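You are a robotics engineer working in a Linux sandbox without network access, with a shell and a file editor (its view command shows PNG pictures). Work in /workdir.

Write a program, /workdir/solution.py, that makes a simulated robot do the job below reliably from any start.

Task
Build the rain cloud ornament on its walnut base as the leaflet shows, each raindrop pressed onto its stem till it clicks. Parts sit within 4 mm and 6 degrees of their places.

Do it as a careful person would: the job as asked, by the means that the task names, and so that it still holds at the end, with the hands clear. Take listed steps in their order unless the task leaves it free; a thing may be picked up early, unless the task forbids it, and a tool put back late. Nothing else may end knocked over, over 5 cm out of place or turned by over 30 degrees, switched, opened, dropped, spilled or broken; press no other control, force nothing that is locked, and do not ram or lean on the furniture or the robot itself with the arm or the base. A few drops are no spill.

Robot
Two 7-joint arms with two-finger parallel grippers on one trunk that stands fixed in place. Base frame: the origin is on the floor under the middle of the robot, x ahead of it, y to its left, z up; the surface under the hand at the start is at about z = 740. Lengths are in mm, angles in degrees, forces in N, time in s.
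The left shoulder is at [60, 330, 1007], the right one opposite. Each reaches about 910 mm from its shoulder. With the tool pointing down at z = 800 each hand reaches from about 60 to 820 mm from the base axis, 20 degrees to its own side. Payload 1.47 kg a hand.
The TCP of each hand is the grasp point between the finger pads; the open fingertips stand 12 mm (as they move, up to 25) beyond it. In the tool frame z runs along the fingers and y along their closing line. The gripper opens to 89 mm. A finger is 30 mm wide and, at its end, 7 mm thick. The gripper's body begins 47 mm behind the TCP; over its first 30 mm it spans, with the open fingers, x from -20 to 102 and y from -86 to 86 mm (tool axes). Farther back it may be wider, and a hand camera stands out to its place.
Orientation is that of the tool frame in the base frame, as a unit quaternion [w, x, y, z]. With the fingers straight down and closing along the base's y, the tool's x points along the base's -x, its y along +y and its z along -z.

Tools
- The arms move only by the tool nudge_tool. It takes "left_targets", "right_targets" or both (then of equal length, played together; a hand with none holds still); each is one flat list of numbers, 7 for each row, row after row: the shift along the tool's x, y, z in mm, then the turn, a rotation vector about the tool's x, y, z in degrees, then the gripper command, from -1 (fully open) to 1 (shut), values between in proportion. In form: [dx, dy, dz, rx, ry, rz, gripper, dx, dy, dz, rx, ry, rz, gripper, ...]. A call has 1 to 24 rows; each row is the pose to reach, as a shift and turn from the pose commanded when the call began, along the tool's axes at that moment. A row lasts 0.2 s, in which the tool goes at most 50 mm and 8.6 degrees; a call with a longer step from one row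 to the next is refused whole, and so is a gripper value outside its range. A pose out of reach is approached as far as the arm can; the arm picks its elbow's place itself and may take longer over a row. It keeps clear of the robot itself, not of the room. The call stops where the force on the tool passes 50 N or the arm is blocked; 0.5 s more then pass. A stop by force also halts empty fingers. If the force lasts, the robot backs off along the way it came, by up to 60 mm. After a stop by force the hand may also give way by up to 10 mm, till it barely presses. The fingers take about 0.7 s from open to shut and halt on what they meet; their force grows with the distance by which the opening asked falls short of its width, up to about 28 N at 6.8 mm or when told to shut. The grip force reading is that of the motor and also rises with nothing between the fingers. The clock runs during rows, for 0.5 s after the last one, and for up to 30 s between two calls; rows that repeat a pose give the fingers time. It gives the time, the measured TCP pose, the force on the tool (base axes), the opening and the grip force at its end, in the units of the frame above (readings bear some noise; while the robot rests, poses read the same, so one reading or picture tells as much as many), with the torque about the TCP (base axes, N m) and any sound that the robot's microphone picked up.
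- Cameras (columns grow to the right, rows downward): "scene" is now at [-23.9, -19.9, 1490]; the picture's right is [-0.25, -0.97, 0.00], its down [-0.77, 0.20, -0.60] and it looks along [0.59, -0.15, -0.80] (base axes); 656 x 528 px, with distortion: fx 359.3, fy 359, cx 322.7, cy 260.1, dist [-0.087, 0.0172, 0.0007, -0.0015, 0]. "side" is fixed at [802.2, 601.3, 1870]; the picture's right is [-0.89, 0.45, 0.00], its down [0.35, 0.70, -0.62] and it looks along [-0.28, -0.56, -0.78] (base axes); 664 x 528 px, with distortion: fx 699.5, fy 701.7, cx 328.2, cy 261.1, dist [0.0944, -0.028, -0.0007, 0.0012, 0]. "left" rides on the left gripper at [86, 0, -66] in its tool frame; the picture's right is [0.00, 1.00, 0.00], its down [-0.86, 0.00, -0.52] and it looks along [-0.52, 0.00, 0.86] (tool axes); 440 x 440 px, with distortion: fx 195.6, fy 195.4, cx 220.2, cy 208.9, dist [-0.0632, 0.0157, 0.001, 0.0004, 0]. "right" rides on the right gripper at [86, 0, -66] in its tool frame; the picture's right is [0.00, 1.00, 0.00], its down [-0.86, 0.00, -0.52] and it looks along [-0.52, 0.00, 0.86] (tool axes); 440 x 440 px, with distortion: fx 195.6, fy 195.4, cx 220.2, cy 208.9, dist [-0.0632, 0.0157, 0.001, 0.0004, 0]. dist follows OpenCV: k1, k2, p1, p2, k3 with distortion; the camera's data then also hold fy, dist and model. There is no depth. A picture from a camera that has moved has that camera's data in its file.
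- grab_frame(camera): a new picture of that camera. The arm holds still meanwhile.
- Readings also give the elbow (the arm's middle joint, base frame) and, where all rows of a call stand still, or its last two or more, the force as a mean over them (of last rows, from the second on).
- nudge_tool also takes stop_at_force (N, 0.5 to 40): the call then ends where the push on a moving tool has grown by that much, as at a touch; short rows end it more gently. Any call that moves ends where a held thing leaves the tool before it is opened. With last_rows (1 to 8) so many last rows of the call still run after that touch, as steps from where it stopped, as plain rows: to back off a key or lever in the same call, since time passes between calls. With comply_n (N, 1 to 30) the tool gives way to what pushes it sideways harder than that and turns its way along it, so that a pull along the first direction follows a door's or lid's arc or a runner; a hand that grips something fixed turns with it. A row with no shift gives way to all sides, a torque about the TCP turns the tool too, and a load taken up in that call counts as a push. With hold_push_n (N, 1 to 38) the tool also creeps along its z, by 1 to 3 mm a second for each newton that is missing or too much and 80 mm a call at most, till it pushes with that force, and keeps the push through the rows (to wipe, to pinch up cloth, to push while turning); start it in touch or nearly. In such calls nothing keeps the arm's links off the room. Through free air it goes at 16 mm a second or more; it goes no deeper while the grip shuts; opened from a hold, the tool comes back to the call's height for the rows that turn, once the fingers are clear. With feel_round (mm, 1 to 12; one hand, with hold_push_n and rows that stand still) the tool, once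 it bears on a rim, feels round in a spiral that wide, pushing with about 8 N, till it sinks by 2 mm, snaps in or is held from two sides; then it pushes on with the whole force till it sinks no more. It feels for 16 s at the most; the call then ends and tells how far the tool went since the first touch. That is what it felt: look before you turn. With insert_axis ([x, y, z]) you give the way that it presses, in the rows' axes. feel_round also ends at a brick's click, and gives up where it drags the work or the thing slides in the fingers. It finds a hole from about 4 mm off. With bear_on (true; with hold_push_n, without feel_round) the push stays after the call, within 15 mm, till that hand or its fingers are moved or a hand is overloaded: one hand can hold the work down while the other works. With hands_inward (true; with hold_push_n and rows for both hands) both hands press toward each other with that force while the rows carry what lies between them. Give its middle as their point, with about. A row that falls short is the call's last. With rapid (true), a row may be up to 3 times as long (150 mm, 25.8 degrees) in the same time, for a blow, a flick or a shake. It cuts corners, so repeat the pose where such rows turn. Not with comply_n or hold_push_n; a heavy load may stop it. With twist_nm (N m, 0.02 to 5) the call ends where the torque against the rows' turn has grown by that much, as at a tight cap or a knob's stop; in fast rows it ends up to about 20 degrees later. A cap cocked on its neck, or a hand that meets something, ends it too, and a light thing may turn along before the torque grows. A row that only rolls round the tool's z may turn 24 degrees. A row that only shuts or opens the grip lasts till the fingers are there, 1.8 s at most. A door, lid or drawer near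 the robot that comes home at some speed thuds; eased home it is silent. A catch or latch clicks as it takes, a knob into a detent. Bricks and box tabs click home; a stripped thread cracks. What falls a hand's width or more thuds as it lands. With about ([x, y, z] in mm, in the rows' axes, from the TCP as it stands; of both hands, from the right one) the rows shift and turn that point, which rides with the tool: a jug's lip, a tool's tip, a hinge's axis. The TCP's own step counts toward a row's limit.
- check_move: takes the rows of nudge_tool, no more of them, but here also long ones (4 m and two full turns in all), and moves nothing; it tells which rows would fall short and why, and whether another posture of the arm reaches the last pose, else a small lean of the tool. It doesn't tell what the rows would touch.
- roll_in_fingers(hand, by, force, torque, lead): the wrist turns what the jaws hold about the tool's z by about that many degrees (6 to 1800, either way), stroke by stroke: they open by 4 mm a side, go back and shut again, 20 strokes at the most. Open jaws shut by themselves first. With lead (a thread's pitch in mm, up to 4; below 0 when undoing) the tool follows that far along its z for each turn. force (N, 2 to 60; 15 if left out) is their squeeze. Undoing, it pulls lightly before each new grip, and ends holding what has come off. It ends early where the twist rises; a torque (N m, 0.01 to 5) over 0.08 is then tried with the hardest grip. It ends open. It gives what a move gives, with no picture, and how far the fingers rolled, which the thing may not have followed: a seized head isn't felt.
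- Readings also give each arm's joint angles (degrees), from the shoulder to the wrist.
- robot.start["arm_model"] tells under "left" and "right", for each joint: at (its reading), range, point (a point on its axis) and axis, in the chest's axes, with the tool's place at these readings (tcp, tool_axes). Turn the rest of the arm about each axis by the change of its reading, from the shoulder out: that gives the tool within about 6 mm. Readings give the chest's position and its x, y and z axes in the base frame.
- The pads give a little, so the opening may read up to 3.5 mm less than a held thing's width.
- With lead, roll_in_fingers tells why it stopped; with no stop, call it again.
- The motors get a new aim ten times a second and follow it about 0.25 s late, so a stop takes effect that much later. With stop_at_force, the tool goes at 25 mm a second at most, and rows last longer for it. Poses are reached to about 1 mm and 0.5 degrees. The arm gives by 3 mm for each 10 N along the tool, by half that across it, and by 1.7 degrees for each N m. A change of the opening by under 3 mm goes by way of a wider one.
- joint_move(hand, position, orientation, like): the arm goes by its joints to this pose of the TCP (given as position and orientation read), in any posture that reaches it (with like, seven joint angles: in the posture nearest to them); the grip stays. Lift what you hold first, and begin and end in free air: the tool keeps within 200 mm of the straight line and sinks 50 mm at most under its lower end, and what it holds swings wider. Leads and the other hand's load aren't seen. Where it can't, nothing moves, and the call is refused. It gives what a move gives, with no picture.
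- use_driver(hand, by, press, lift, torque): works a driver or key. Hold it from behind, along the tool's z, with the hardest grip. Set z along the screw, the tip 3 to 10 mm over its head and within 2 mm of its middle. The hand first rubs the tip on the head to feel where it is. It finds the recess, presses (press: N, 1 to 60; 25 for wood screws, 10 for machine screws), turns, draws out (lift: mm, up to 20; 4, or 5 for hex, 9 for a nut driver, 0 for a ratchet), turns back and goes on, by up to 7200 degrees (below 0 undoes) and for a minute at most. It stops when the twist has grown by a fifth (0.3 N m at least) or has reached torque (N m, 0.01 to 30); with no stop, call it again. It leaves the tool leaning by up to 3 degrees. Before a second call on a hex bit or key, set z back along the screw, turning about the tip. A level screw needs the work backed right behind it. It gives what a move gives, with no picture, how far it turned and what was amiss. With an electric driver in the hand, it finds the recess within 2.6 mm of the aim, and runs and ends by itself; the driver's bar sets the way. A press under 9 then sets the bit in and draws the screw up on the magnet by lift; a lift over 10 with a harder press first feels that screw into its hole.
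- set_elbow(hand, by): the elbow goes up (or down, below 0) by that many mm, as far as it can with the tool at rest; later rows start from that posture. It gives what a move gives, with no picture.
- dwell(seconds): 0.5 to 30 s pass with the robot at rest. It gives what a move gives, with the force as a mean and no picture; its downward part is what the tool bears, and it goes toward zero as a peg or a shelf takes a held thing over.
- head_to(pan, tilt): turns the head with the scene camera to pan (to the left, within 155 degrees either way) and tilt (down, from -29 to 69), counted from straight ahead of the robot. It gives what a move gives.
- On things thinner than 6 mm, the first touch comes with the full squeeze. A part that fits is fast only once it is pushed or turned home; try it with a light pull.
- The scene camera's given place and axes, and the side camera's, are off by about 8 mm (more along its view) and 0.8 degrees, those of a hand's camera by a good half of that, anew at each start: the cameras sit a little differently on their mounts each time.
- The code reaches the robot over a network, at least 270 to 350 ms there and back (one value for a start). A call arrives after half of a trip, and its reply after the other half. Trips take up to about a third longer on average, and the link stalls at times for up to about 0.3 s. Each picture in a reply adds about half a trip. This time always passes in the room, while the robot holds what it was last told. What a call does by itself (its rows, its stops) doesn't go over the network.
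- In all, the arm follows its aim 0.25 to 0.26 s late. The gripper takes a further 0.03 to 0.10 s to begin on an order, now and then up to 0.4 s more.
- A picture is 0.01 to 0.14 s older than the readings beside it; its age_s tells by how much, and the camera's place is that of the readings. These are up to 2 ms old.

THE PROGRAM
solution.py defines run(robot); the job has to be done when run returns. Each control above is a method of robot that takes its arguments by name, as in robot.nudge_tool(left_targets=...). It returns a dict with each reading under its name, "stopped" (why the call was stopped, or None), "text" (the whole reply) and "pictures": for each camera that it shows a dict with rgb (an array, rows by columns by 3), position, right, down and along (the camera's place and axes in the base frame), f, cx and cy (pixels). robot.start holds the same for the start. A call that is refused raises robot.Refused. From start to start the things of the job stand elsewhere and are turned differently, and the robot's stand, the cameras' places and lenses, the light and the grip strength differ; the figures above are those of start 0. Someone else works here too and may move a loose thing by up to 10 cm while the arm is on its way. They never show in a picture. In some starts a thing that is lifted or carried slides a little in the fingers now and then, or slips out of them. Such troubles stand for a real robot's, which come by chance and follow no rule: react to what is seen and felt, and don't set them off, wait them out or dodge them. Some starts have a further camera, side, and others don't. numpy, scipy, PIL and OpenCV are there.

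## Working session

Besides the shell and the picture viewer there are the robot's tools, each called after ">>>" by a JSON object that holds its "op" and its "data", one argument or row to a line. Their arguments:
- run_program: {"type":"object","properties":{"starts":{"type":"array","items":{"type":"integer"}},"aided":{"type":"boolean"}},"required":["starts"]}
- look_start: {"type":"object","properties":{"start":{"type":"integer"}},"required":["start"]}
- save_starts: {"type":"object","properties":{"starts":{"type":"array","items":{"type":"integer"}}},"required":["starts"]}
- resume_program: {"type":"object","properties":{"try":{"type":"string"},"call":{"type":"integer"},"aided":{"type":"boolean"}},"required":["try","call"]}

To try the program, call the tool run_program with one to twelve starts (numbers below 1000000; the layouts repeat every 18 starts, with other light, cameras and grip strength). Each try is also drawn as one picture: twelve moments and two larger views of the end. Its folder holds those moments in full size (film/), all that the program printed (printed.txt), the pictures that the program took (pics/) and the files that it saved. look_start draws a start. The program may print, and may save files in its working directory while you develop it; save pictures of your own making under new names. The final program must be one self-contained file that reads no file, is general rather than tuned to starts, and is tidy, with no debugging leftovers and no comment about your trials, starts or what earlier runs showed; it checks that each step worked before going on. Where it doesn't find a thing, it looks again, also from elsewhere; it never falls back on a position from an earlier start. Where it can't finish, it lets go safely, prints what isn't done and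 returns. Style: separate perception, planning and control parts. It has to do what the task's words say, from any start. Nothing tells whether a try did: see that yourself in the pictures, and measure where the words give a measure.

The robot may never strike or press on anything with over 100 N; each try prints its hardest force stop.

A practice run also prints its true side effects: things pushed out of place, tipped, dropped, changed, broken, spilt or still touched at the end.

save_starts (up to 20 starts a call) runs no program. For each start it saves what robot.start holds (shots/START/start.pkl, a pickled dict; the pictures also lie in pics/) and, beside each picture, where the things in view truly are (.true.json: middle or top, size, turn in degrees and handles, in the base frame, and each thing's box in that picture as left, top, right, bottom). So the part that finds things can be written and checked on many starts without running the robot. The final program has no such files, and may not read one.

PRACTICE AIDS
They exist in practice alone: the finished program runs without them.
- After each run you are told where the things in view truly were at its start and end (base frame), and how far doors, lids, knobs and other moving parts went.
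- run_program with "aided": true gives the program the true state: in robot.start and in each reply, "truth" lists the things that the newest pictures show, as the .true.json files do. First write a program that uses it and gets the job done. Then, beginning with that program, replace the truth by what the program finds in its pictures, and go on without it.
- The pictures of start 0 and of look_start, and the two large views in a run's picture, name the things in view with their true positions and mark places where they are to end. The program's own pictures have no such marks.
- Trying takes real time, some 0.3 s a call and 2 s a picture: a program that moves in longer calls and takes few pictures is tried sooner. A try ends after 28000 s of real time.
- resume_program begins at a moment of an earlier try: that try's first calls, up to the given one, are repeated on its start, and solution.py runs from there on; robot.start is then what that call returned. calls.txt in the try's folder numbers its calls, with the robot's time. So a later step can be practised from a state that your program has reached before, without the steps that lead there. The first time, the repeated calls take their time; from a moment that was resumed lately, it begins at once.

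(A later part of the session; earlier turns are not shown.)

```bash
cd /workdir && cat src/p4_job.py
```

```text
# =============================================================================
# The job
# =============================================================================

# The leaflet's steps: each part, and where it goes along the base, to the right as seen from the front.
STEPS = ([("short stem", x) for x in (-72, 0, 72)] + [("long stem", x) for x in (-36, 36)]
         + [("raindrop", x) for x in (0, -72, 72, -36, 36)] + [("post", x) for x in (-110, 110)]
         + [("white cloud", 0), ("sun", SLOT_X), ("gray cloud", -SLOT_X)])
TRIES = 8
PECKS = 14


class Job:
    def __init__(self, robot):
        self.robot = robot
        self.room = Room()
        self.arms = [Arm(robot, side, self.room) for side in ("left", "right")]
        self.helper, self.builder = self.arms
        self.base = None
        self.built = {}

    def use(self, arm):
        """Gives the table to one arm."""
        for other in self.arms:
            if other is not arm:
                other.rest()
        return arm

    def nearest_arm(self, point):
        """The arm for a place; the builder, unless the other is much nearer."""
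        helper, builder = (np.linalg.norm(point - arm.kinematics.shoulder) for arm in (self.helper, self.builder))
        return self.helper if helper < builder - 80 else self.builder

    # ---- Looking around -----------------------------------------------------

    def survey(self):
        """Finds everything on the table, and how each hand's camera sits."""
        room = self.room
        overview, views = self.overlook()
        room.discover_leaflets(overview, views)
        views = self.find_base(views)
        own = [view for view in views if view.mount is self.builder.mount]
        for kind in CONTENTS:
            self.find_fixture(kind, own)
        self.find_front(own)
        rack = room.of("rack")[0]
        other = [view for view in views if view.mount is self.helper.mount]
        other += self.circle(self.use(self.helper), rack.middle, (90, 0, -90, -150))
        fit(room.of("base", "rack", "post"), other, FIXED, room.things, WIDE_SEARCH, mount=self.helper.mount)
        views = own + other
        for leaflet in room.of("leaflet"):
            fit([leaflet], views, ON_TABLE, room.things, WIDE_SEARCH)
        for kind, count in LOOSE_PARTS.items():
            room.discover(kind, views, count)
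            room.strays += [(kind, self.base.middle)] * (count - len(room.of(kind)))
        room.clutter = Clutter(views, room.things, room.table)
        if room.strays:
            self.find_strays()
            room.clutter = Clutter(views, room.things, room.table)

    def overlook(self):
        """First views from high above the table: the head's, and some of each hand."""
        def stations(arm, *places):
            for x, y, yaw in places:
                arm.unwind(shifted(tool_pose(yaw, 15), [x, y, TABLE_Z + 370]))
                yield arm.look()

        left, right = self.arms
        for arm in (right, left):
            arm.rise(max(TABLE_Z + 360 - arm.pose[2, 3], 0), step=42.0)
        right.unwind(right.rest_pose)
        views = list(stations(left, (450, 150, -20), (430, 380, 10)))
        left.rest()
        self.robot.head_to(pan=-15, tilt=48)
        overview = View(self.robot.grab_frame(camera="scene")["pictures"]["scene"], Mount())
        return overview, views + list(stations(right, (500, -450, -10), (450, -130, 10)))

    def circle(self, arm, point, turns, distance=300.0):
        """Views of a point from several sides, counted from the arm's own heading."""
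        turns = sorted(wrap(np.array(turns, float)), reverse=arm.twist > 0)
        return [view for turn in turns for view in arm.look_at(point, arm.kinematics.azimuth(point) + turn, distance)]

    def sweep(self, around):
        """More and more views of the table, beginning near a point."""
        points = lattice([340, 660], [-750, -450, -150, 150, 450], [self.room.table])
        for point in sorted(points, key=lambda p: np.linalg.norm(p - around)):
            arm = self.builder if self.builder.load or not self.room.clutter else self.nearest_arm(point)
            yield self.circle(self.use(arm), point, (-35, 35), 380.0)

    def find_base(self, views):
        """Finds the base, and with it the table's height and how the builder's camera sits."""
        for more in itertools.chain([[]], self.sweep(self.builder.pose[:3, 3])):
            views = views + more
            for base in spot("base", views, self.room.table, self.room.things):
                self.builder = self.nearest_arm(base.middle)
                self.helper = next(arm for arm in self.arms if arm is not self.builder)
                turn = heading(base.pose[:3, 0]) - self.builder.kinematics.azimuth(base.middle)
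                views += self.circle(self.use(self.builder), base.middle, turn + np.arange(4) * 90, 315.0)
                own = [view for view in views if view.mount is self.builder.mount]
                fit([base], own, (30, 30, 3, 0, 0, 10), (), WIDE_SEARCH, mount=self.builder.mount)
                if self.room.belief(base, own) > 0.78:
                    self.base, self.room.table = base, base.pose[2, 3]
                    self.room.things.append(base)
                    return views
                self.builder.mount.error = np.zeros(6)
        raise Setback("the base is not to be seen")

    def find_fixture(self, kind, views):
        for more in itertools.chain([[]], self.sweep(self.base.middle)):
            views += more
            if self.room.discover_fixture(kind, views):
                return
        raise Setback(f"the {kind} is not to be seen")

    def find_front(self, views):
        """Turns the base's frame so that its brass plate is at the front."""
        for turn in (None, 90, -90, 60, -60, 120, -120):
            if turn:
                face = carry(self.base.pose, [0, 48 * np.sign(turn), 13])
                views = views + self.builder.look_at(face, heading(self.base.pose[:3, 0]) + turn, 260.0)
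            side = plate_side(self.base, views, self.room.things)
            if side:
                self.base.pose = self.base.pose @ frame(yaw=90 + 90 * side)
                return
        raise Setback("the base's plate is not to be seen")

    def find_strays(self):
        while self.room.strays:
            self.search(*self.room.strays.pop())

    def search(self, kind, around):
        """Looks for a part near a point, in seats too, then all over the table; tells whether it showed."""
        around, views = np.r_[around[:2], self.room.table], []
        for part in self.empty_seats(kind):
            if np.linalg.norm((part.middle - around)[:2]) < 150 and self.tally(part, views, 2)[0] > 1:
                self.room.things.append(part)
                return True
        views = self.circle(self.use(self.nearest_arm(around)), around, (-50, 50), 340.0)
        for views in itertools.chain([views], self.sweep(around)):
            for guess in self.room.guesses(kind, views):
                arm = self.use(self.nearest_arm(guess.middle))
                close = self.circle(arm, guess.middle, (-80, 0, 80), 190.0 + LENGTH[kind] / 2)
                if self.room.confirm(guess, close):
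                    return True
        return False

    def empty_seats(self, kind):
        """A part of that kind in each seat that it may have dropped into."""
        parts = [Thing(kind, fixture.pose @ frame(*place), fixture) for fixture in self.room.of(*CONTENTS)
                 for name, place in CONTENTS[fixture.kind] if name == kind]
        parts += [Thing(kind, *self.goal(step)) for step in self.steps_left()[:1] if step[0] == kind]
        return [part for part in parts if all(other.distance(part.middle) > 0 for other in self.room.of(kind))]

    def tally(self, part, views, enough=1):
        """How many views show the part in its place, and how many don't; more are added while that is in doubt."""
        verdicts = [self.room.verdict(part, view) for view in views]
        for turn in sorted((-135, 0, 135), key=lambda turn: abs(turn - self.builder.twist)):
            if verdicts.count(1) < enough and verdicts.count(-1) < 4 / enough:
                more = self.circle(self.use(self.builder), part.middle, [turn], 200.0 + LENGTH[part.kind])
                verdicts += [self.room.verdict(part, view) for view in more]
                views += more
        return verdicts.count(1), verdicts.count(-1)

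    def track_base(self, view):
        """Brings the base's pose up to date; tells whether it still stood where it was."""
        before = self.base.pose
        if self.room.track(self.base, [view]):
            return np.linalg.norm(difference(before, self.base.pose)) < 3
        for views in itertools.chain([self.circle(self.builder, self.base.middle, (-60, 60), 380.0)],
                                     self.sweep(self.base.middle)):
            if self.room.relocate(self.base, views):
                return False
        raise Setback("the base is not to be seen")

    # ---- Building -----------------------------------------------------------

    def steps_left(self):
        return [step for step in STEPS if step not in self.built]

    def build(self):
        setbacks = collections.Counter()
        while self.steps_left():
            step = self.steps_left()[0]
            try:
                self.find_strays()
                self.fit_part(step, setbacks[step])
                if not self.steps_left():
                    self.inspect()
            except (Setback, self.robot.Refused) as setback:
                print(f"{describe(step)}: {setback}")
                self.recover()
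                setbacks[step] += 1
                if setbacks[step] == TRIES:
                    raise Setback(f"{describe(step)} failed {TRIES} times") from setback

    def fit_part(self, step, attempt):
        """Takes a part of the step's kind and puts it into its seat; later attempts vary the way."""
        daring = min(0.4 * attempt, 1.5)
        if self.builder.load and (attempt % 3 == 2 or self.builder.load.part.kind != step[0]):
            self.put_away(self.builder)
            self.inspect()
        if not self.builder.load:
            self.take(self.builder, *self.choose(step, daring))
        self.seat(self.builder, step, daring)

    def goal(self, step):
        """The pose that a step's part is to have, and the thing that it sits in or on."""
        kind, x = step
        if kind in BASE_HOLES:
            return self.base.pose @ frame(x, 0, BASE_HEIGHT - HOLE_DEPTH), self.base
        if kind == "raindrop":
            stem = self.built.get(("short stem", x)) or self.built["long stem", x]
            return stem.pose @ frame(z=LENGTH[stem.kind] - SEAT_DEPTH[kind]), stem
        if kind == "white cloud":
            return self.base.pose @ frame(z=BASE_HEIGHT - HOLE_DEPTH + LENGTH["post"] - SEAT_DEPTH[kind]), self.base
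        cloud = self.built["white cloud", 0]
        return cloud.pose @ frame(x, 0, SLOT_FLOOR), cloud

    def choose(self, step, daring):
        """The handiest loose part for a step, with its grasp; a part in an awkward place is fetched first."""
        kind, arm = step[0], self.builder
        if self.helper.load:
            self.put_away(self.helper)
        if not self.loose(kind) and not self.search(kind, self.base.middle):
            raise Setback(f"no loose {kind} is to be seen")
        for may_fetch in (True, False):
            options = [(part, arm.planner.grasp(part, *self.goal(step), arm.pose, daring)) for part in self.loose(kind)]
            options.sort(key=lambda option: option[1].cost if option[1] else np.inf)
            part, grasp = options[0]
            budget = grasp.cost - 1 if grasp else np.inf
            if budget < 2 or not may_fetch or not any(self.fetch(part, step, budget, daring) for part, _ in options):
                break
        if not grasp:
            self.room.lose(part, part.middle)
            raise Setback(f"no hand can get at the {kind}")
        return part, grasp

    def loose(self, kind):
        return [part for part in self.room.of(kind) if part not in self.built.values()]

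    def fetch(self, part, step, budget, daring):
        """Sets a part down where the builder gets at it well, if that can be done at less than some cost."""
        place = free_place(self.room, [arm.kinematics.shoulder for arm in self.arms])
        yaws = () if part.support else range(0, 360, 360 if part.shape.round and part.upright else 45)
        goals = [place @ frame(yaw=yaw) @ part.shape.resting(part.pose) for yaw in yaws]
        sequels = [(self.builder.planner.grasp(Thing(part.kind, goal), *self.goal(step), self.builder.pose), goal)
                   for goal in goals]
        sequels = [(then.cost, goal) for then, goal in sequels if then and then.cost < budget]
        best = None
        for later, goal in sorted(sequels, key=lambda sequel: sequel[0])[:3]:
            for cost, *plan in self.ways_to_fetch(part, goal, daring):
                if cost + later < budget:
                    budget, best = cost + later, (goal, *plan)
        if best:
            goal, arm, grasp, lift = best
            if lift:
                self.take(*lift)
            self.take(arm, part, grasp)
            self.set_down(arm, arm.planner.placing(arm.load, [goal], None, arm.pose))
            if lift:
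                self.put_back(lift[0])
        return bool(best)

    def ways_to_fetch(self, part, goal, daring):
        """Cost, arm and grasp for each way; and how the other arm takes a post out of the way for it, if it does."""
        posts = [post for post in self.loose("post") if post.support and post.distance(part.middle) < 260]
        for (arm, other), post in itertools.product(itertools.permutations(self.arms), [None] + posts):
            grasp = arm.planner.grasp(part, goal, None, arm.pose, daring, without=post)
            lift = grasp and post and other.planner.grasp(post, post.pose, post.support, other.pose)
            if lift:
                yield grasp.cost + lift.cost + 1, arm, grasp, (other, post, lift)
            elif grasp and not post:
                yield grasp.cost, arm, grasp, None

    def close_on(self, arm, part, grasp):
        """Looks at the part from just above it and shuts the fingers on it; gives the tool's intended pose."""
        self.use(arm).travel(raised(grasp.pick, grasp.rise), grasp.opening)
        before = part.pose
        if not (part.support or part.lying_rod) and not self.room.track(part, [arm.look()]):
            self.room.lose(part, part.middle)
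            raise Setback(f"the {part.kind} is no longer where it was")
        pick = part.pose @ np.linalg.inv(before) @ grasp.pick
        if not arm.move(raised(pick, 6), force=5) or arm.feel_to(pick, 4) and arm.above(pick) > 3:
            raise Setback(f"the fingers met something on the way to the {part.kind}")
        arm.shut(LIGHT_HOLD.get(part.kind, 0.0))
        return pick

    def take(self, arm, part, grasp):
        """Grips the part and lifts it clear."""
        pick = self.close_on(arm, part, grasp)
        if not arm.holds(part, grasp):
            self.room.lose(part, part.middle)
            raise Setback(f"the fingers missed the {part.kind}")
        off = difference(arm.pose, pick) * [1, 0, 1, 0, 1, 0]
        arm.load = Load(part, motion(off) @ grasp.grip, grasp.width)
        self.room.things.remove(part)
        if not arm.rise(grasp.rise, step=10.0):
            raise Setback(f"the {part.kind} didn't come free")

    def let_go(self, arm, part):
        """Opens the fingers and raises them over the part."""
        arm.open(arm.opening + 10)
        if part not in self.room.things:
            self.room.things.append(part)
        arm.rise(carry(part.pose, part.shape.corners)[:, 2].max() + 45 - arm.pose[2, 3])

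    def put_back(self, arm):
        """Returns the held rod to its hole in the rack."""
        part = arm.load.part
        place = arm.planner.placing(arm.load, [part.pose], part.support, arm.pose)
        self.use(arm).travel(raised(place, SEAT_DEPTH[part.kind] + HOVER[part.kind]))
        self.insert(arm, place, RACK_HEIGHT - RACK_FLOOR)
        self.let_go(arm, part)

    def set_down(self, arm, place):
        """Puts the held part on the table, with the tool at about that pose."""
        part, grip, _ = arm.load
        self.use(arm).travel(raised(place, 40))
        if arm.move(raised(place, 6), force=4):
            arm.feel_to(raised(place, -8), 3)
        part.put(arm.pose @ grip)
        part.put(frame(*part.middle[:2], self.room.table) @ part.shape.resting(part.pose))
        self.let_go(arm, part)

    def put_away(self, arm):
        """Sets the held part down on a free place, in any way in which it rests, from as low as the hand allows."""
        place = free_place(self.room, [arm.kinematics.shoulder])
        goals = [place @ frame(z=z, yaw=yaw) @ stance for z in (0, 10, 25)
                 for stance in stances(arm.load.part.kind) for yaw in range(0, 360, 45)]
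        goals.append(place @ arm.load.part.shape.resting(arm.pose @ arm.load.grip))
        self.set_down(arm, arm.planner.placing(arm.load, goals, None, arm.pose))

    def seat(self, arm, step, daring):
        """Brings the held part over its seat, pushes it home, lets go and checks that it sits."""
        part, grip, _ = arm.load
        for _ in range(3):
            goal, support = self.goal(step)
            tool = np.linalg.inv(goal) @ arm.planner.placing(arm.load, [goal], support, arm.pose, daring)
            over = raised(goal @ tool, SEAT_DEPTH[part.kind] + HOVER[part.kind])
            aside = 60 * np.sign(over[:3, 1] @ (arm.kinematics.shoulder - over[:3, 3])) * (part.kind == "white cloud")
            self.use(arm).travel(over @ frame(y=aside))
            view = arm.look()
            view.clear = view.without([Thing(part.kind, view.tool @ grip)])
            if support.kind == "white cloud" and self.room.track(support, [view]) or self.track_base(view):
                break
        goal, support = self.goal(step)
        self.insert(arm, goal @ tool, SEAT_DEPTH[part.kind])
        part.put(goal, support)
        self.built[step] = part
        self.let_go(arm, part)
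        self.check(step, [arm.look()])

    def insert(self, arm, place, depth):
        """Lowers the held part again and again around its seat till it sinks in, and pushes it home."""
        kind, foot = arm.load.part.kind, arm.load.grip[:3, 3]
        axes = frame(yaw=tool_yaw(place))[:3, :2]
        search, rim = SeatSearch(), depth
        arm.sounds = ""
        arm.move(raised(place, arm.above(place)))
        if kind in LIGHT_HOLD:
            arm.shut()
        for peck in range(PECKS):
            if peck == 3 and kind != "raindrop":
                search, rim = SeatSearch(), self.feel_rim(arm, place, depth)
            home = shifted(place, axes @ search.best())
            arm.move(raised(home, rim + 3), force=5)
            for force in (3, 6, 15):
                if not arm.feel_to(raised(home, -4 - force / 3), force):
                    raise Setback(f"there is nothing under the {kind}")
                left = arm.above(place)
                rim = max(rim, left)  # a part that has slid down in the fingers touches earlier
                if ("snap" in arm.sounds if kind == "raindrop" else left < 1.5) or force > 3 and left > rim - 2.5:
                    break
            if left < rim - 6 or "snap" in arm.sounds:
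                break
            search.missed((carry(arm.pose, foot) - carry(place, foot)) @ axes)
        else:
            raise Setback(f"the {kind} didn't go in")
        if kind == "raindrop" and "snap" not in arm.sounds:
            raise Setback("the raindrop didn't click")

    def feel_rim(self, arm, place, depth):
        """How far over its place the held part meets the rim; one that has slid down may have been home already."""
        beside = shifted(place, 7 * (place @ arm.load.grip)[:3, 0])
        arm.rise(depth + 3, step=10.0)
        arm.move(raised(beside, arm.above(place)))
        arm.feel_to(raised(beside, depth - 3), 3)
        rim = max(arm.above(place), depth)
        arm.rise(3)
        return rim

    def check(self, step, views):
        """Makes sure, by eye or else by touch, that a step's part sits in its place; if not, it isn't built."""
        part, arm = self.built[step], self.builder
        there, gone = self.tally(part, views)
        if there or not gone:
            return
        grasp = arm.planner.grasp(part, *self.goal(step), arm.pose)
        if not (self.right(arm, part, grasp) if grasp else gone < 2):
            self.room.lose(self.built.pop(step), part.middle)
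            raise Setback(f"the {describe(step)} is not in its place")

    def right(self, arm, part, grasp):
        """Shuts the fingers where a part should stand, which rights one that leans; tells whether it was there."""
        self.close_on(arm, part, grasp if part.shape.round else grasp._replace(opening=FULL_OPENING))
        there = arm.holds(part, grasp)
        self.let_go(arm, part)
        return there

    def inspect(self):
        """Looks over all that is built."""
        views = self.circle(self.use(self.builder), self.base.middle + 130 * UP, (-135, 135), 360.0)
        self.room.track(self.base, views)
        for step, part in list(self.built.items()):
            part.put(*self.goal(step))
            if sum(self.room.verdict(part, view) for view in views) < 0:
                self.check(step, [])

    def recover(self):
        """After a setback, gets both hands into free air, and notes a part that is lost."""
        for arm in self.arms:
            if np.linalg.norm(difference(arm.pose, arm.rest_pose)) < 20:
                continue
            try:
                arm.wait(1.5)
            except Slipped:
                self.room.lose(arm.load.part, (arm.pose @ arm.load.grip)[:3, 3])
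                arm.load = None
            if not arm.load:
                arm.open(max(arm.opening + 8, 20))
            arm.rise(35)

    def finish(self):
        """Lets go safely, takes both hands away, and says what isn't done."""
        for arm in self.arms:
            try:
                if arm.load:
                    self.put_away(arm)
                arm.rest()
            except (Setback, self.robot.Refused) as setback:
                print(f"Clearing the {arm.side} hand: {setback}")
        missing = [describe(step) for step in self.steps_left()]
        print("Not done: " + "; ".join(missing) if missing else "The ornament is built.")


def describe(step):
    return f"{step[0]} at {step[1]:+.0f} mm"


def run(robot):
    job = Job(robot)
    try:
        job.survey()
        job.build()
    except (Setback, robot.Refused) as setback:
        print(f"Giving up: {setback}")
    job.finish()
```

```bash
cd /workdir && cat src/p2_plan.py
```

```text
# =============================================================================
# Planning
# =============================================================================

class Setback(Exception):
    """A step didn't work; it may work when tried again."""


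Grasp = collections.namedtuple("Grasp", "pick grip width opening rise cost")
Load = collections.namedtuple("Load", "part grip width")

# Where each part is gripped: its width there, its axis along the closing line, and the heights.
GRIPS = {"short stem": [(8, 1, (48,))], "long stem": [(8, 1, (62, 78))], "post": [(10, 1, (95, 150))],
         "raindrop": [(24, 1, (9.5,))], "white cloud": [(24, 1, (84,))],
         "gray cloud": [(10, 1, (49,)), (62, 0, (44,))], "sun": [(10, 1, (62,)), (57, 0, (67.3,))]}
LYING_ROD_GRIPS = {"short stem": (48, 42), "long stem": (56, 66), "post": (90,)}
SLIDE = dict.fromkeys(GRIPS, 22.0) | {"raindrop": 0.0}  # how far a part may have slid down in the fingers
HOVER = {kind: slide + 18 for kind, slide in SLIDE.items()}  # how far it stays over its seat when carried
LIGHT_HOLD = {"raindrop": 22.0}  # the opening to ask for; squeezed hard, a raindrop that slips shoots away
TIGHT = 12.0  # with less room than this the hand goes slowly, feeling its way
TILTS = np.arange(-67.5, 68, 7.5)
SPINS = np.arange(0, 360, 15.0)


def tool_pose(yaw, tilt=0.0):
    """Fingers down with the camera toward the heading yaw, then tilted to point that way."""
    return frame(yaw=yaw) @ pitch(-tilt) @ roll(180)


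def tool_yaw(pose):
    return heading(pose[..., :3, 1]) + 90


def balls(radius, xs, ys, zs):
    centres = lattice(xs, ys, zs)
    return np.c_[centres, np.full(len(centres), radius)]


BODY = np.vstack([balls(10, [-12, 12], [-43, -15, 15, 43], [-56]),
                  balls(28, [0], [-27, 0, 27], [-75, -95]),
                  balls(38, [0], [-17, 17], [-120, -145]),
                  balls(22, [-37], [0], [-95, -112]),
                  balls(24, [84, 96], [0], [-85]),
                  balls(20, [38, 60], [-5, 5], [-70, -105]),
                  balls(44, [0], [0], [-175, -210, -245])])


def hand_balls(opening, load=None, sliding=False):
    """The hand, and what it holds, as balls (x, y, z, radius) in the tool frame."""
    tip = finger_tip(opening)

    def pair(out):
        return [-opening / 2 - out, opening / 2 + out]

    parts = [balls(0, [-15.5, 15.5], pair(3.5), [tip]),
             balls(3.5, [-12, -6, 0, 6, 12], pair(3.5), [tip - 3.5, tip - 9]),
             balls(7, [-9, 0, 9], pair(6.5), [tip - 17, tip - 26, tip - 35]),
             balls(12, [-4, 4], pair(14), [tip - 47, tip - 62]),
             balls(11, [0], pair(28), [tip - 56]),
             balls(12, [0], pair(41), [tip - 68, tip - 82]),
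             BODY]
    if load:
        for centre, half, radius in load.part.shape.boxes:
            group = balls(radius + half[1], *(c + np.linspace(-h, h, int(h / radius * 1.6) + 1) * (h > 2)
                                              for c, h in zip(centre, half)))
            for slid in np.arange(0, sliding * SLIDE[load.part.kind] + 1, 11):
                parts.append(np.c_[carry(load.grip, group[:, :3] - slid * UP), group[:, 3]])
    return np.vstack(parts)


class Kinematics:
    """An arm's joints, to tell which poses it reaches with ease."""

    def __init__(self, model, chest):
        self.zero = np.array(model["at"], float)
        self.limits = np.array(model["range"], float)
        self.points = carry(chest, model["point"])
        self.axes = unit(np.array(model["axis"], float)) @ chest[:3, :3].T
        self.tool = chest @ frame(*model["tcp"])
        self.tool[:3, :3] = chest[:3, :3] @ np.array(model["tool_axes"]).T
        self.shoulder = self.points[1]
        self.length = np.linalg.norm(np.diff(self.points[[1, 3, 5]], axis=0), axis=1).sum()
        self.sense = np.sign(self.axes[0, 2])

    def outward(self, points):
        return (points - self.shoulder) * [1, 1, 0]

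    def azimuth(self, points):
        return heading(self.outward(points))

    def twist(self, poses):
        """The tool's yaw against the arm's plane; the last joint has to turn about so far."""
        return wrap(tool_yaw(poses) - self.azimuth(carry(poses, [0, 0, -250])))

    def forward(self, angles):
        pose = np.tile(np.eye(4), (len(angles), 1, 1))
        points, axes = [], []
        for point, axis, turn in zip(self.points, self.axes, (angles - self.zero).T):
            points.append(carry(pose, point))
            axes.append(pose[:, :3, :3] @ axis)
            pose = pose @ motion(np.c_[np.tile(point, (len(turn), 1)), np.outer(turn, axis)]) @ frame(*-point)
        return pose @ self.tool, np.stack(points, 1), np.stack(axes, 1)

    def solve(self, poses):
        """Elbow-up joint angles for poses, the joints' places, and how far each pose is missed."""
        angles = np.tile([0.0, 0, 0, 90, 0, 90, 0], (len(poses), 1))
        angles[:, 0] = self.sense * self.azimuth(poses[:, :3, 3])
        angles[:, 6] = -self.sense * self.twist(poses)
        elbow_up = np.tile(0.03 * np.eye(7)[:, [2, 4]], (len(poses), 1, 1))
        for _ in range(16):
            now, points, axes = self.forward(angles)
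            shift = poses[:, :3, 3] - now[:, :3, 3]
            turn = Rotation.from_matrix(poses[:, :3, :3] @ np.swapaxes(now[:, :3, :3], 1, 2)).as_rotvec()
            error = np.c_[shift / 300, turn, -0.03 * np.radians(angles[:, [2, 4]])]
            slope = np.dstack([np.cross(axes, now[:, None, :3, 3] - points) / 300, axes, elbow_up])
            normal = slope @ np.swapaxes(slope, 1, 2) + 1e-3 * np.eye(7)
            step = np.degrees(np.linalg.solve(normal, slope @ error[..., None]))[..., 0]
            step *= np.minimum(1, 25 / (abs(step).max(1, keepdims=True) + 1e-9))
            angles = np.clip(angles + step, self.limits[:, 0] + 3, self.limits[:, 1] - 3)
        return angles, points, 300 * np.linalg.norm(error[:, :6], axis=1)

    def strain(self, poses):
        """A cost for poses near the trunk, the end of the reach or of a joint's range; and the forearm as balls."""
        angles, points, miss = self.solve(poses)
        slack = np.minimum(angles - self.limits[:, 0], self.limits[:, 1] - angles).min(1)
        stretch = np.linalg.norm(points[:, 5] - self.shoulder, axis=1) / self.length
        bend = 2 * np.degrees(np.arccos(np.minimum(stretch, 1)))
        berth = np.minimum(np.linalg.norm(self.outward(points[:, 5]), axis=1), np.hypot(*points[:, 5, :2].T) - 80)
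        cost = np.exp((20 - bend) / 7) + 3 * np.exp(-slack / 9) + 0.4 * np.exp(-np.maximum(angles[:, 5], -5) / 12)
        cost += np.exp((200 - berth) / 25)
        forearm = points[:, 5:6] + np.linspace(0, 0.6, 4)[:, None] * (points[:, 3:4] - points[:, 5:6])
        return np.where((miss < 1.5) & (bend > 9) & (berth > 160), cost, np.inf), forearm


class Planner:
    """Chooses grasps, viewpoints and ways for one arm."""

    def __init__(self, kinematics, room):
        self.kinematics = kinematics
        self.room = room
        self.random = np.random.default_rng(0)

    def crowding(self, centres, radii, ignore=(), scale=7.0):
        """For each set of balls, a cost for being near things, and the gap to the nearest."""
        floor = (centres[..., 2] - radii - np.minimum(0.4 * radii, 10)).min(-1) - self.room.table
        gaps = [np.where(floor < -1.0, floor, 999.0)]
        for thing in self.room.things:
            if thing not in ignore:
                corners = carry(thing.pose, thing.shape.skin)
                margin = (radii + 6 * scale)[..., None]
                near = np.all((centres > corners.min(0) - margin) & (centres < corners.max(0) + margin), -1)
                distances = np.full(near.shape, 999.0)
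                distances[near] = thing.distance(centres[near])
                gaps.append((distances - radii).min(-1))
        cost = 0
        if self.room.clutter:
            gaps.append((self.room.clutter.distance(centres) - radii).min(-1))
            cost = np.exp(-np.maximum((self.room.clutter.headroom(centres) - radii).min(-1), 0) / scale)
        return cost + 2 * np.exp(-np.maximum(gaps, 0) / scale).sum(0), np.min(gaps, 0)

    def arm_cost(self, poses, ignore=()):
        """How awkward each pose is for the arm; infinite where it can't be taken."""
        strain, forearm = self.kinematics.strain(poses)
        cost, gap = self.crowding(forearm, np.full(4, 58.0), ignore)
        return np.where(gap > 10, cost + 1.5 * strain, np.inf)

    def station_cost(self, poses, opening, rises=(0,), ignore=(), load=None, scale=7.0, least=0.5):
        """How awkward each pose is for hand and arm, there and straight above it."""
        hand = hand_balls(opening, load)
        total = np.where(poses[:, 2, 2] < -0.15, 0.0, np.inf)
        levels = [shifted(poses, np.outer(rise, UP)) for rise in rises]
        for level in levels:
            alive = np.isfinite(total)
            cost, gap = self.crowding(carry(level[alive], hand[:, :3]), hand[:, 3], ignore, scale)
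            total[alive] += np.where(gap > least, cost, np.inf)
        for level in (levels[0], levels[-1]):
            alive = np.isfinite(total)
            if alive.any():
                total[alive] += self.arm_cost(level[alive], ignore)
        return total / len(rises)

    # ---- Grasps -------------------------------------------------------------

    def holds(self, part, exact):
        """The ways to hold a part as it stands or lies: tool pose, width, contact point, cost."""
        if part.support:
            floor = carry(part.support.pose, part.support.shape.corners)[:, 2].max()
        else:
            floor = carry(part.pose, part.shape.corners)[:, 2].min()
        postures = np.vstack([lattice(TILTS, [0]), lattice(TILTS[abs(TILTS) < 16], [] if exact else [-7, 7])])
        for (yaw, width, contact, cost), (tilt, aside) in itertools.product(pinches(part, exact), postures):
            inward, deep = pad_place(contact[2] - floor - 1.0, tilt)
            pad = frame((15.5 - inward) * np.sign(tilt), 0, deep - finger_tip(width))
            pose = frame(*contact, yaw) @ frame(aside) @ tool_pose(0, tilt) @ pad
            if np.min(part.distance(carry(pose, BODY[:, :3])) - BODY[:, 3]) > 5:
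                yield pose, width, contact, cost + 0.2 * (tilt / 30) ** 2 + 2 / min(inward, deep) + abs(aside) / 7

    def grasp(self, part, goal, seat, now, daring=0.0, without=None):
        """The best grasp with which the part can be taken up and also put at the goal, or None.

        seat is what it is to sit in there, if anything; without is a thing that will be out of the way.
        """
        holds = list(self.holds(part, exact=bool(seat)))
        best = None
        for width in sorted({hold[1] for hold in holds}):
            poses, _, contacts, costs = map(np.array, zip(*(hold for hold in holds if hold[1] == width)))
            grips = np.linalg.inv(poses) @ part.pose
            turns, extra = pick_turns(part, exact=bool(seat))
            pivots = motion(np.c_[contacts, 0 * contacts])[:, None]
            picks = pivots @ turns @ np.linalg.inv(pivots) @ poses[:, None]
            opening = min(width + (36 if part.kind == "white cloud" else 15), FULL_OPENING)
            rise = max(carry(part.pose, part.shape.corners)[:, 2].max() - contacts[:, 2].min() + 36, 60)
            taking = self.station_cost(picks.reshape(-1, 4, 4), opening, (0, rise / 2, rise), [part, without])
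            taking = taking.reshape(len(poses), -1) + extra + costs[:, None]
            taking += abs(self.kinematics.twist(picks) - self.kinematics.twist(now)) / 1500
            taking += daring * self.random.random(taking.shape)
            kept = np.argsort(taking.min(1))[:80]
            picks, grips, taking = picks[kept], grips[kept], taking[kept]
            places, putting = self.placings(part, grips, width, goal, seat)
            turning = abs(self.kinematics.twist(picks)[:, :, None] - self.kinematics.twist(places)[:, None]) / 1000
            total = taking[:, :, None] + putting[:, None] + turning
            hold, turn, _ = np.unravel_index(total.argmin(), total.shape)
            if total.min() < (best.cost if best else np.inf):
                best = Grasp(picks[hold, turn], grips[hold], width, opening, rise, total.min())
        return best

    def placings(self, part, grips, width, goal, seat):
        """For each grip, the tool poses that put the part at the goal, and their costs.

        A part that sinks home by its weight may be let go a little short of it.
        """
        spins = SPINS if part.shape.round else (0, 180)
        shorts = (0, 8) if seat and not part.upright and part.kind != "raindrop" or width > 50 else (0,)
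        ways = lattice([0], [0], shorts, [0], [0], spins)
        places = goal @ motion(ways) @ np.linalg.inv(grips)[:, None]
        rise = HOVER[part.kind] + (SEAT_DEPTH[part.kind] if seat else 0)
        cost = self.station_cost(places.reshape(-1, 4, 4), width + 9, (0, 20, rise), [part])
        cost = cost.reshape(len(grips), -1) + ways[:, 2] / 8 + 0.5 * (1 + places[..., 2, 2]) ** 2
        return places, cost + (0 if part.shape.round else ways[:, 5] / 120)

    def placing(self, load, goals, seat, now, daring=0.0):
        """The best tool pose to put the held part at one of the goals; earlier ones are preferred."""
        options = [self.placings(load.part, load.grip[None], load.width, goal, seat) for goal in goals]
        places, cost = map(np.concatenate, zip(*options))
        cost = cost + abs(self.kinematics.twist(places) - self.kinematics.twist(now)) / 1000
        cost = cost + daring * self.random.random(cost.shape) + 0.1 * np.arange(len(goals))[:, None]
        if not np.isfinite(cost.min()):
            raise Setback(f"the {load.part.kind} can't be brought to its place as it is held")
        return places.reshape(-1, 4, 4)[cost.argmin()]

    # ---- Viewpoints and ways ------------------------------------------------

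    def viewpoint(self, point, yaw, distance, opening, load=None):
        """A tool pose whose camera sees a point from about the heading yaw, or None."""
        options = lattice(np.arange(-60, 61, 15), np.arange(-12, 49, 12), [1, 1.2, 1.45])
        sight = CAMERA_ON_TOOL[:3, :3] @ unit(np.array([0, -0.14, 1]))
        poses = np.array([shifted(tool_pose(yaw + turn, tilt), point)
                          @ frame(*-(CAMERA_ON_TOOL[:3, 3] + sight * distance * far)) for turn, tilt, far in options])
        rises = np.outer([0, 0.5, 1], np.maximum(self.room.top() + 45 - poses[:, 2, 3], 0))
        cost = self.station_cost(poses, opening, rises, load=load, scale=18.0, least=20.0)
        cost += (options[:, 0] / 60) ** 2 + (options[:, 1] + 12) / 50 + 2 * (options[:, 2] - 1)
        return poses[cost.argmin()] if np.isfinite(cost.min()) else None

    def route(self, start, twist, goal, openings, load=None):
        """Tool poses that lead from the start to the goal, and how much room the hand has at each."""
        hands = [hand_balls(opening, load, sliding=True) for opening in openings]
        way = None
        if load and load.part.kind == "raindrop" and np.linalg.norm((goal - start)[:2, 3]) > 50:
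            way = self.skim(start, twist, goal, load)  # from higher up it would bounce far if it fell
        if way is None:
            way = self.arch(start, twist, goal, hands)
        if way is None:
            out, back = (self.way_out(end, hand) for end, hand in zip((start, goal), hands))
            way = self.arch(out[-1], twist, back[-1], hands)
            if way is None:
                raise Setback("there is no free way for the hand")
            way = np.vstack([out[1:], way, back[-2::-1]])
        return way, self.passage(start, way, hands)[1]

    def passage(self, start, way, hands, berth=4):
        """The cost of a way on which the hand changes its form halfway, and the least gap in each of its rows.

        The hand has to give things a berth, except close to an end of the way at which it is nearer to them.
        """
        poses = np.vstack([start[None], way])
        fine = poses[:-1, None] + np.linspace(0, 1, 6)[:, None, None] * np.diff(poses, axis=0)[:, None]
        costs, gaps = np.zeros(fine.shape[:2]), np.full(fine.shape[:2], 999.0)
        for hand, rows in zip(hands, (slice(len(way) // 2 + 3), slice(len(way) // 2, None))):
            costs[rows], gap = self.crowding(carry(fine[rows], hand[:, :3]), hand[:, 3], scale=9.0)
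            gaps[rows] = np.minimum(gaps[rows], gap)
        least = [gaps[end, end] - 2 + np.linalg.norm((fine - poses[end])[..., 3], axis=-1) / 20 for end in (0, -1)]
        free = np.all(gaps > np.minimum(np.minimum(*least), berth))
        return costs.sum() + 0.15 * len(way) if free else np.inf, gaps.min(1)

    def best_way(self, start, ways, hands, berth=4):
        costs = [self.passage(start, way, hands, berth)[0] for way in ways]
        order = np.argsort(costs)[:np.isfinite(costs).sum()]
        return next((ways[i] for i in order if np.isfinite(self.arm_cost(ways[i]))[2:].all()), None)

    def turn(self, start, twist, goal):
        """The change of yaw between two poses that the last joint, now at that twist, can follow."""
        ends = np.array([start, goal])
        twists = self.kinematics.twist(ends)
        azimuths = self.kinematics.azimuth(carry(ends, [0, 0, -250]))
        return twists[1] - twist - wrap(twists[0] - twist) + wrap(azimuths[1] - azimuths[0])

    def skim(self, start, twist, goal, load):
        """A way that leads low over the table and round things, and rises only beside the goal; or None."""
        hands = [hand_balls(load.width, load)] * 2
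        low = raised(goal, self.room.table + 85 - goal[2, 3])
        stops = np.array([shifted(low, gap * frame(yaw=yaw)[:3, 0])
                          for gap, yaw in lattice([50, 75, 105], tool_yaw(goal) + SPINS[::2])])
        tails = [np.vstack([glide(stop, up), glide(up, goal)])
                 for stop, up in zip(stops, raised(stops, max(goal[2, 3] - low[2, 3], 0)))]
        cost = self.station_cost(stops, load.width, load=load, least=15.0)
        cost += [0.1 * self.passage(stop, tail, hands, TIGHT)[0] for stop, tail in zip(stops, tails)]
        cost += sum(np.linalg.norm((stops - end)[..., 3], axis=1) / scale for end, scale in ((start, 150), (low, 75)))
        for i in np.argsort(cost)[:min(np.isfinite(cost).sum(), 4)]:
            ways = detours(start, stops[i], self.turn(start, twist, stops[i]))
            way = self.best_way(start, [np.vstack([way, tails[i]]) for way in ways], hands, TIGHT)
            if way is not None:
                return way
        return None

    def arch(self, start, twist, goal, hands):
        """The best way that leads straight, or up, over and down, from the start to the goal; or None."""
        ends, turn = np.array([start, goal]), self.turn(start, twist, goal)
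        out = self.kinematics.outward(ends[:, :3, 3])
        low, high = sorted(ends[:, 2, 3])
        ways = [self.swing(start, goal, turn)]
        for height in np.r_[high - 70:low:-70, high:max(self.room.table + 480, high + 1):35]:
            for radius in (999, 620, 500):
                pull = np.maximum(np.linalg.norm(out, axis=1, keepdims=True) - radius, 0)
                if radius == 999 or pull.max() > 15:
                    up, over = shifted(ends, np.outer(np.maximum(height - ends[:, 2, 3], 0), UP) - unit(out) * pull)
                    ways.append(np.vstack([glide(start, up), self.swing(up, over, turn), glide(over, goal)]))
        return self.best_way(start, ways, hands)

    def swing(self, start, goal, turn):
        """Like glide, but giving the shoulder a wide berth."""
        way = glide(start, goal, turn)
        out = self.kinematics.outward(way[:, :3, 3])
        i = np.linalg.norm(out, axis=1).argmin()
        if not 1 < i < len(way) - 3 or np.linalg.norm(out[i]) > 320:
            return way
        bend, share = shifted(way[i], 400 * unit(out[i]) - out[i]), (i + 1) / len(way)
        return np.vstack([glide(start, bend, share * turn), glide(bend, goal, (1 - share) * turn)])

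    def aloft(self, pose):
        """A pose near the given one that is high above all things and easy to reach."""
        place = self.kinematics.shoulder + 400 * unit(self.kinematics.outward(pose[:3, 3]))
        yaw = self.kinematics.azimuth(place) + np.clip(self.kinematics.twist(pose), -120, 120)
        return shifted(tool_pose(yaw), [*place[:2], self.room.table + 420])

    def way_out(self, pose, hand):
        """Poses that lead from a cramped one, round a bend, to the open air nearer the shoulder."""
        out = self.kinematics.outward(pose[:3, 3])
        haven = shifted(pose, 480 * unit(out) - out + max(self.room.table + 370 - pose[2, 3], 0) * UP)
        offsets = self.random.normal([0, 0, 60, 0, 0, 0], [50, 50, 50, 4, 8, 10], (80, 6))
        bends = shifted(pose @ motion(offsets * [0, 0, 0, 1, 1, 1]), offsets[:, :3] - 40 * unit(out))
        way = self.best_way(pose, [np.vstack([glide(pose, bend), glide(bend, haven)]) for bend in bends], [hand] * 2)
        return pose[None] if way is None else np.vstack([pose[None], way])


def pinches(part, exact):
    """Where the fingers can meet a part: the tool's yaw, the width, the point, a cost.

    Unless the hold has to be exact, a lying round part may also be taken askew.
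    """
    lying = part.shape.round and not part.upright
    for width, axis, heights in GRIPS[part.kind]:
        closing = np.cross(part.pose[:3, 2], UP) if lying else part.pose[:3, axis]
        sides = () if abs(closing[2]) > 0.5 else (90,) if part.shape.round and not lying else (90, -90)
        for height, side in itertools.product(LYING_ROD_GRIPS[part.kind] if part.lying_rod else heights, sides):
            cost = (width > 50) + max(height - 70, 0) / 80
            yield heading(closing) + side, width, carry(part.pose, [0, 0, height]), cost
    belly = carry(part.pose, part.shape.boxes[0][0])
    for skew in SPINS if lying and not exact else ():
        yaw = heading(part.pose[:3, 2]) + skew
        closing = tool_pose(yaw)[:3, 1]
        span = (carry(part.pose, part.shape.corners) - belly) @ closing
        if np.ptp(span) < 75:
            cost = 1.5 + 2 * abs(closing @ part.pose[:3, 2])
            yield yaw, 3 * round(np.ptp(span) / 3), belly + closing * (span.min() + span.max()) / 2, cost


def pad_place(headroom, tilt):
    """Where on a tilted pad to grip: how far from its lower side and from its tip.

    headroom is how far the pad's lowest corner may reach below the grip point.
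    """
    sine, cosine = abs(np.sin(np.radians(tilt))) + 1e-6, np.cos(np.radians(tilt))
    headroom = max(headroom, 2.0)
    inward = min(15.5, max(headroom / 2, headroom - 15 * cosine) / sine)
    return inward, min(15.0, (headroom - inward * sine) / cosine)


def pick_turns(part, exact):
    """Turns of the hand about the grip point that end in the same hold, or nearly so, and their costs."""
    spins = SPINS if part.shape.round and part.upright else [0]
    lean = 8 if part.kind == "white cloud" else 6 if part.kind == "raindrop" and not exact else 0
    turns = lattice(spins, np.unique(lean * np.arange(-2, 3)))
    axis = part.pose[:3, 0] if part.upright else unit(part.pose[:3, 2] * [1, 1, 0])
    spun, leant = (motion(np.outer(turns[:, i], np.r_[0, 0, 0, about])) for i, about in enumerate((UP, axis)))
    lift = 20 * abs(np.sin(np.radians(turns[:, 1]))) * part.shape.round  # keeps the lower finger off the table
    return shifted(spun @ leant, np.outer(lift, UP)), abs(turns[:, 1]) / (5 if exact else 12)


def glide(start, goal, turn=None, step=42.0):
    """Poses on the straight way to the goal, eased at both ends; turn is the change of yaw on it."""
    turn = wrap(tool_yaw(goal) - tool_yaw(start)) if turn is None else turn
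    shift = goal[:3, 3] - start[:3, 3]
    rest = difference(frame(yaw=turn) @ start, goal)[3:]
    rows = max(np.linalg.norm(shift) / step, np.hypot(turn, np.linalg.norm(rest)) / 7.5)
    count = int(np.ceil(rows + 1e-6)) + (rows > 0.5)
    speeds = np.minimum(2, np.minimum(np.arange(count) + 1, count - np.arange(count)))
    shares = np.cumsum(speeds) / speeds.sum()
    poses = motion(np.outer(shares * turn, np.eye(6)[5])) @ start @ motion(np.outer(shares, np.r_[0, 0, 0, rest]))
    poses[:, :3, 3] = start[:3, 3] + np.outer(shares, shift)
    return poses


def detours(start, goal, turn):
    """The straight way to the goal, and ways that bend to either side and turn early or late."""
    yield glide(start, goal, turn)
    line = (goal - start)[:3, 3]
    for aside, first in lattice([-200, -130, -60, 0, 60, 130, 200], [0, turn / 2, turn]):
        bend = frame(yaw=first) @ start
        bend[:3, 3] = start[:3, 3] + line / 2 + aside * unit(np.cross(line, UP))
        yield np.vstack([glide(start, bend, first), glide(bend, goal, turn - first)])


class SeatSearch:
    """Where to try for a seat, as offsets along the pads and across them; each miss rules out a patch."""

    STEPS = np.arange(-7, 7.1, 0.5)

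    def __init__(self):
        self.offsets = lattice(self.STEPS, self.STEPS)
        self.chance = (1 + ((self.offsets / [1.6, 0.9]) ** 2).sum(1)) ** -2.0

    def missed(self, offset):
        self.chance *= 1 - 0.7 * np.exp(-np.linalg.norm(self.offsets - offset, axis=1) ** 4)

    def best(self):
        return self.offsets[ndimage.gaussian_filter(self.chance.reshape(len(self.STEPS), -1), 1.8).argmax()]


def free_place(room, shoulders):
    """A place on the table with room around it, handy for all the given shoulders."""
    places = lattice(np.arange(300, 600, 20), np.arange(-500, 501, 20), [room.table + 15])
    gaps = np.min([obstacle.distance(places) for obstacle in room.things + [room.clutter]], 0)
    stretch = np.max([abs(np.linalg.norm((places - shoulder)[:, :2], axis=1) - 430) for shoulder in shoulders], 0)
    return frame(*places[np.argmax(np.minimum(gaps, 110) - 0.3 * stretch), :2], room.table)
```

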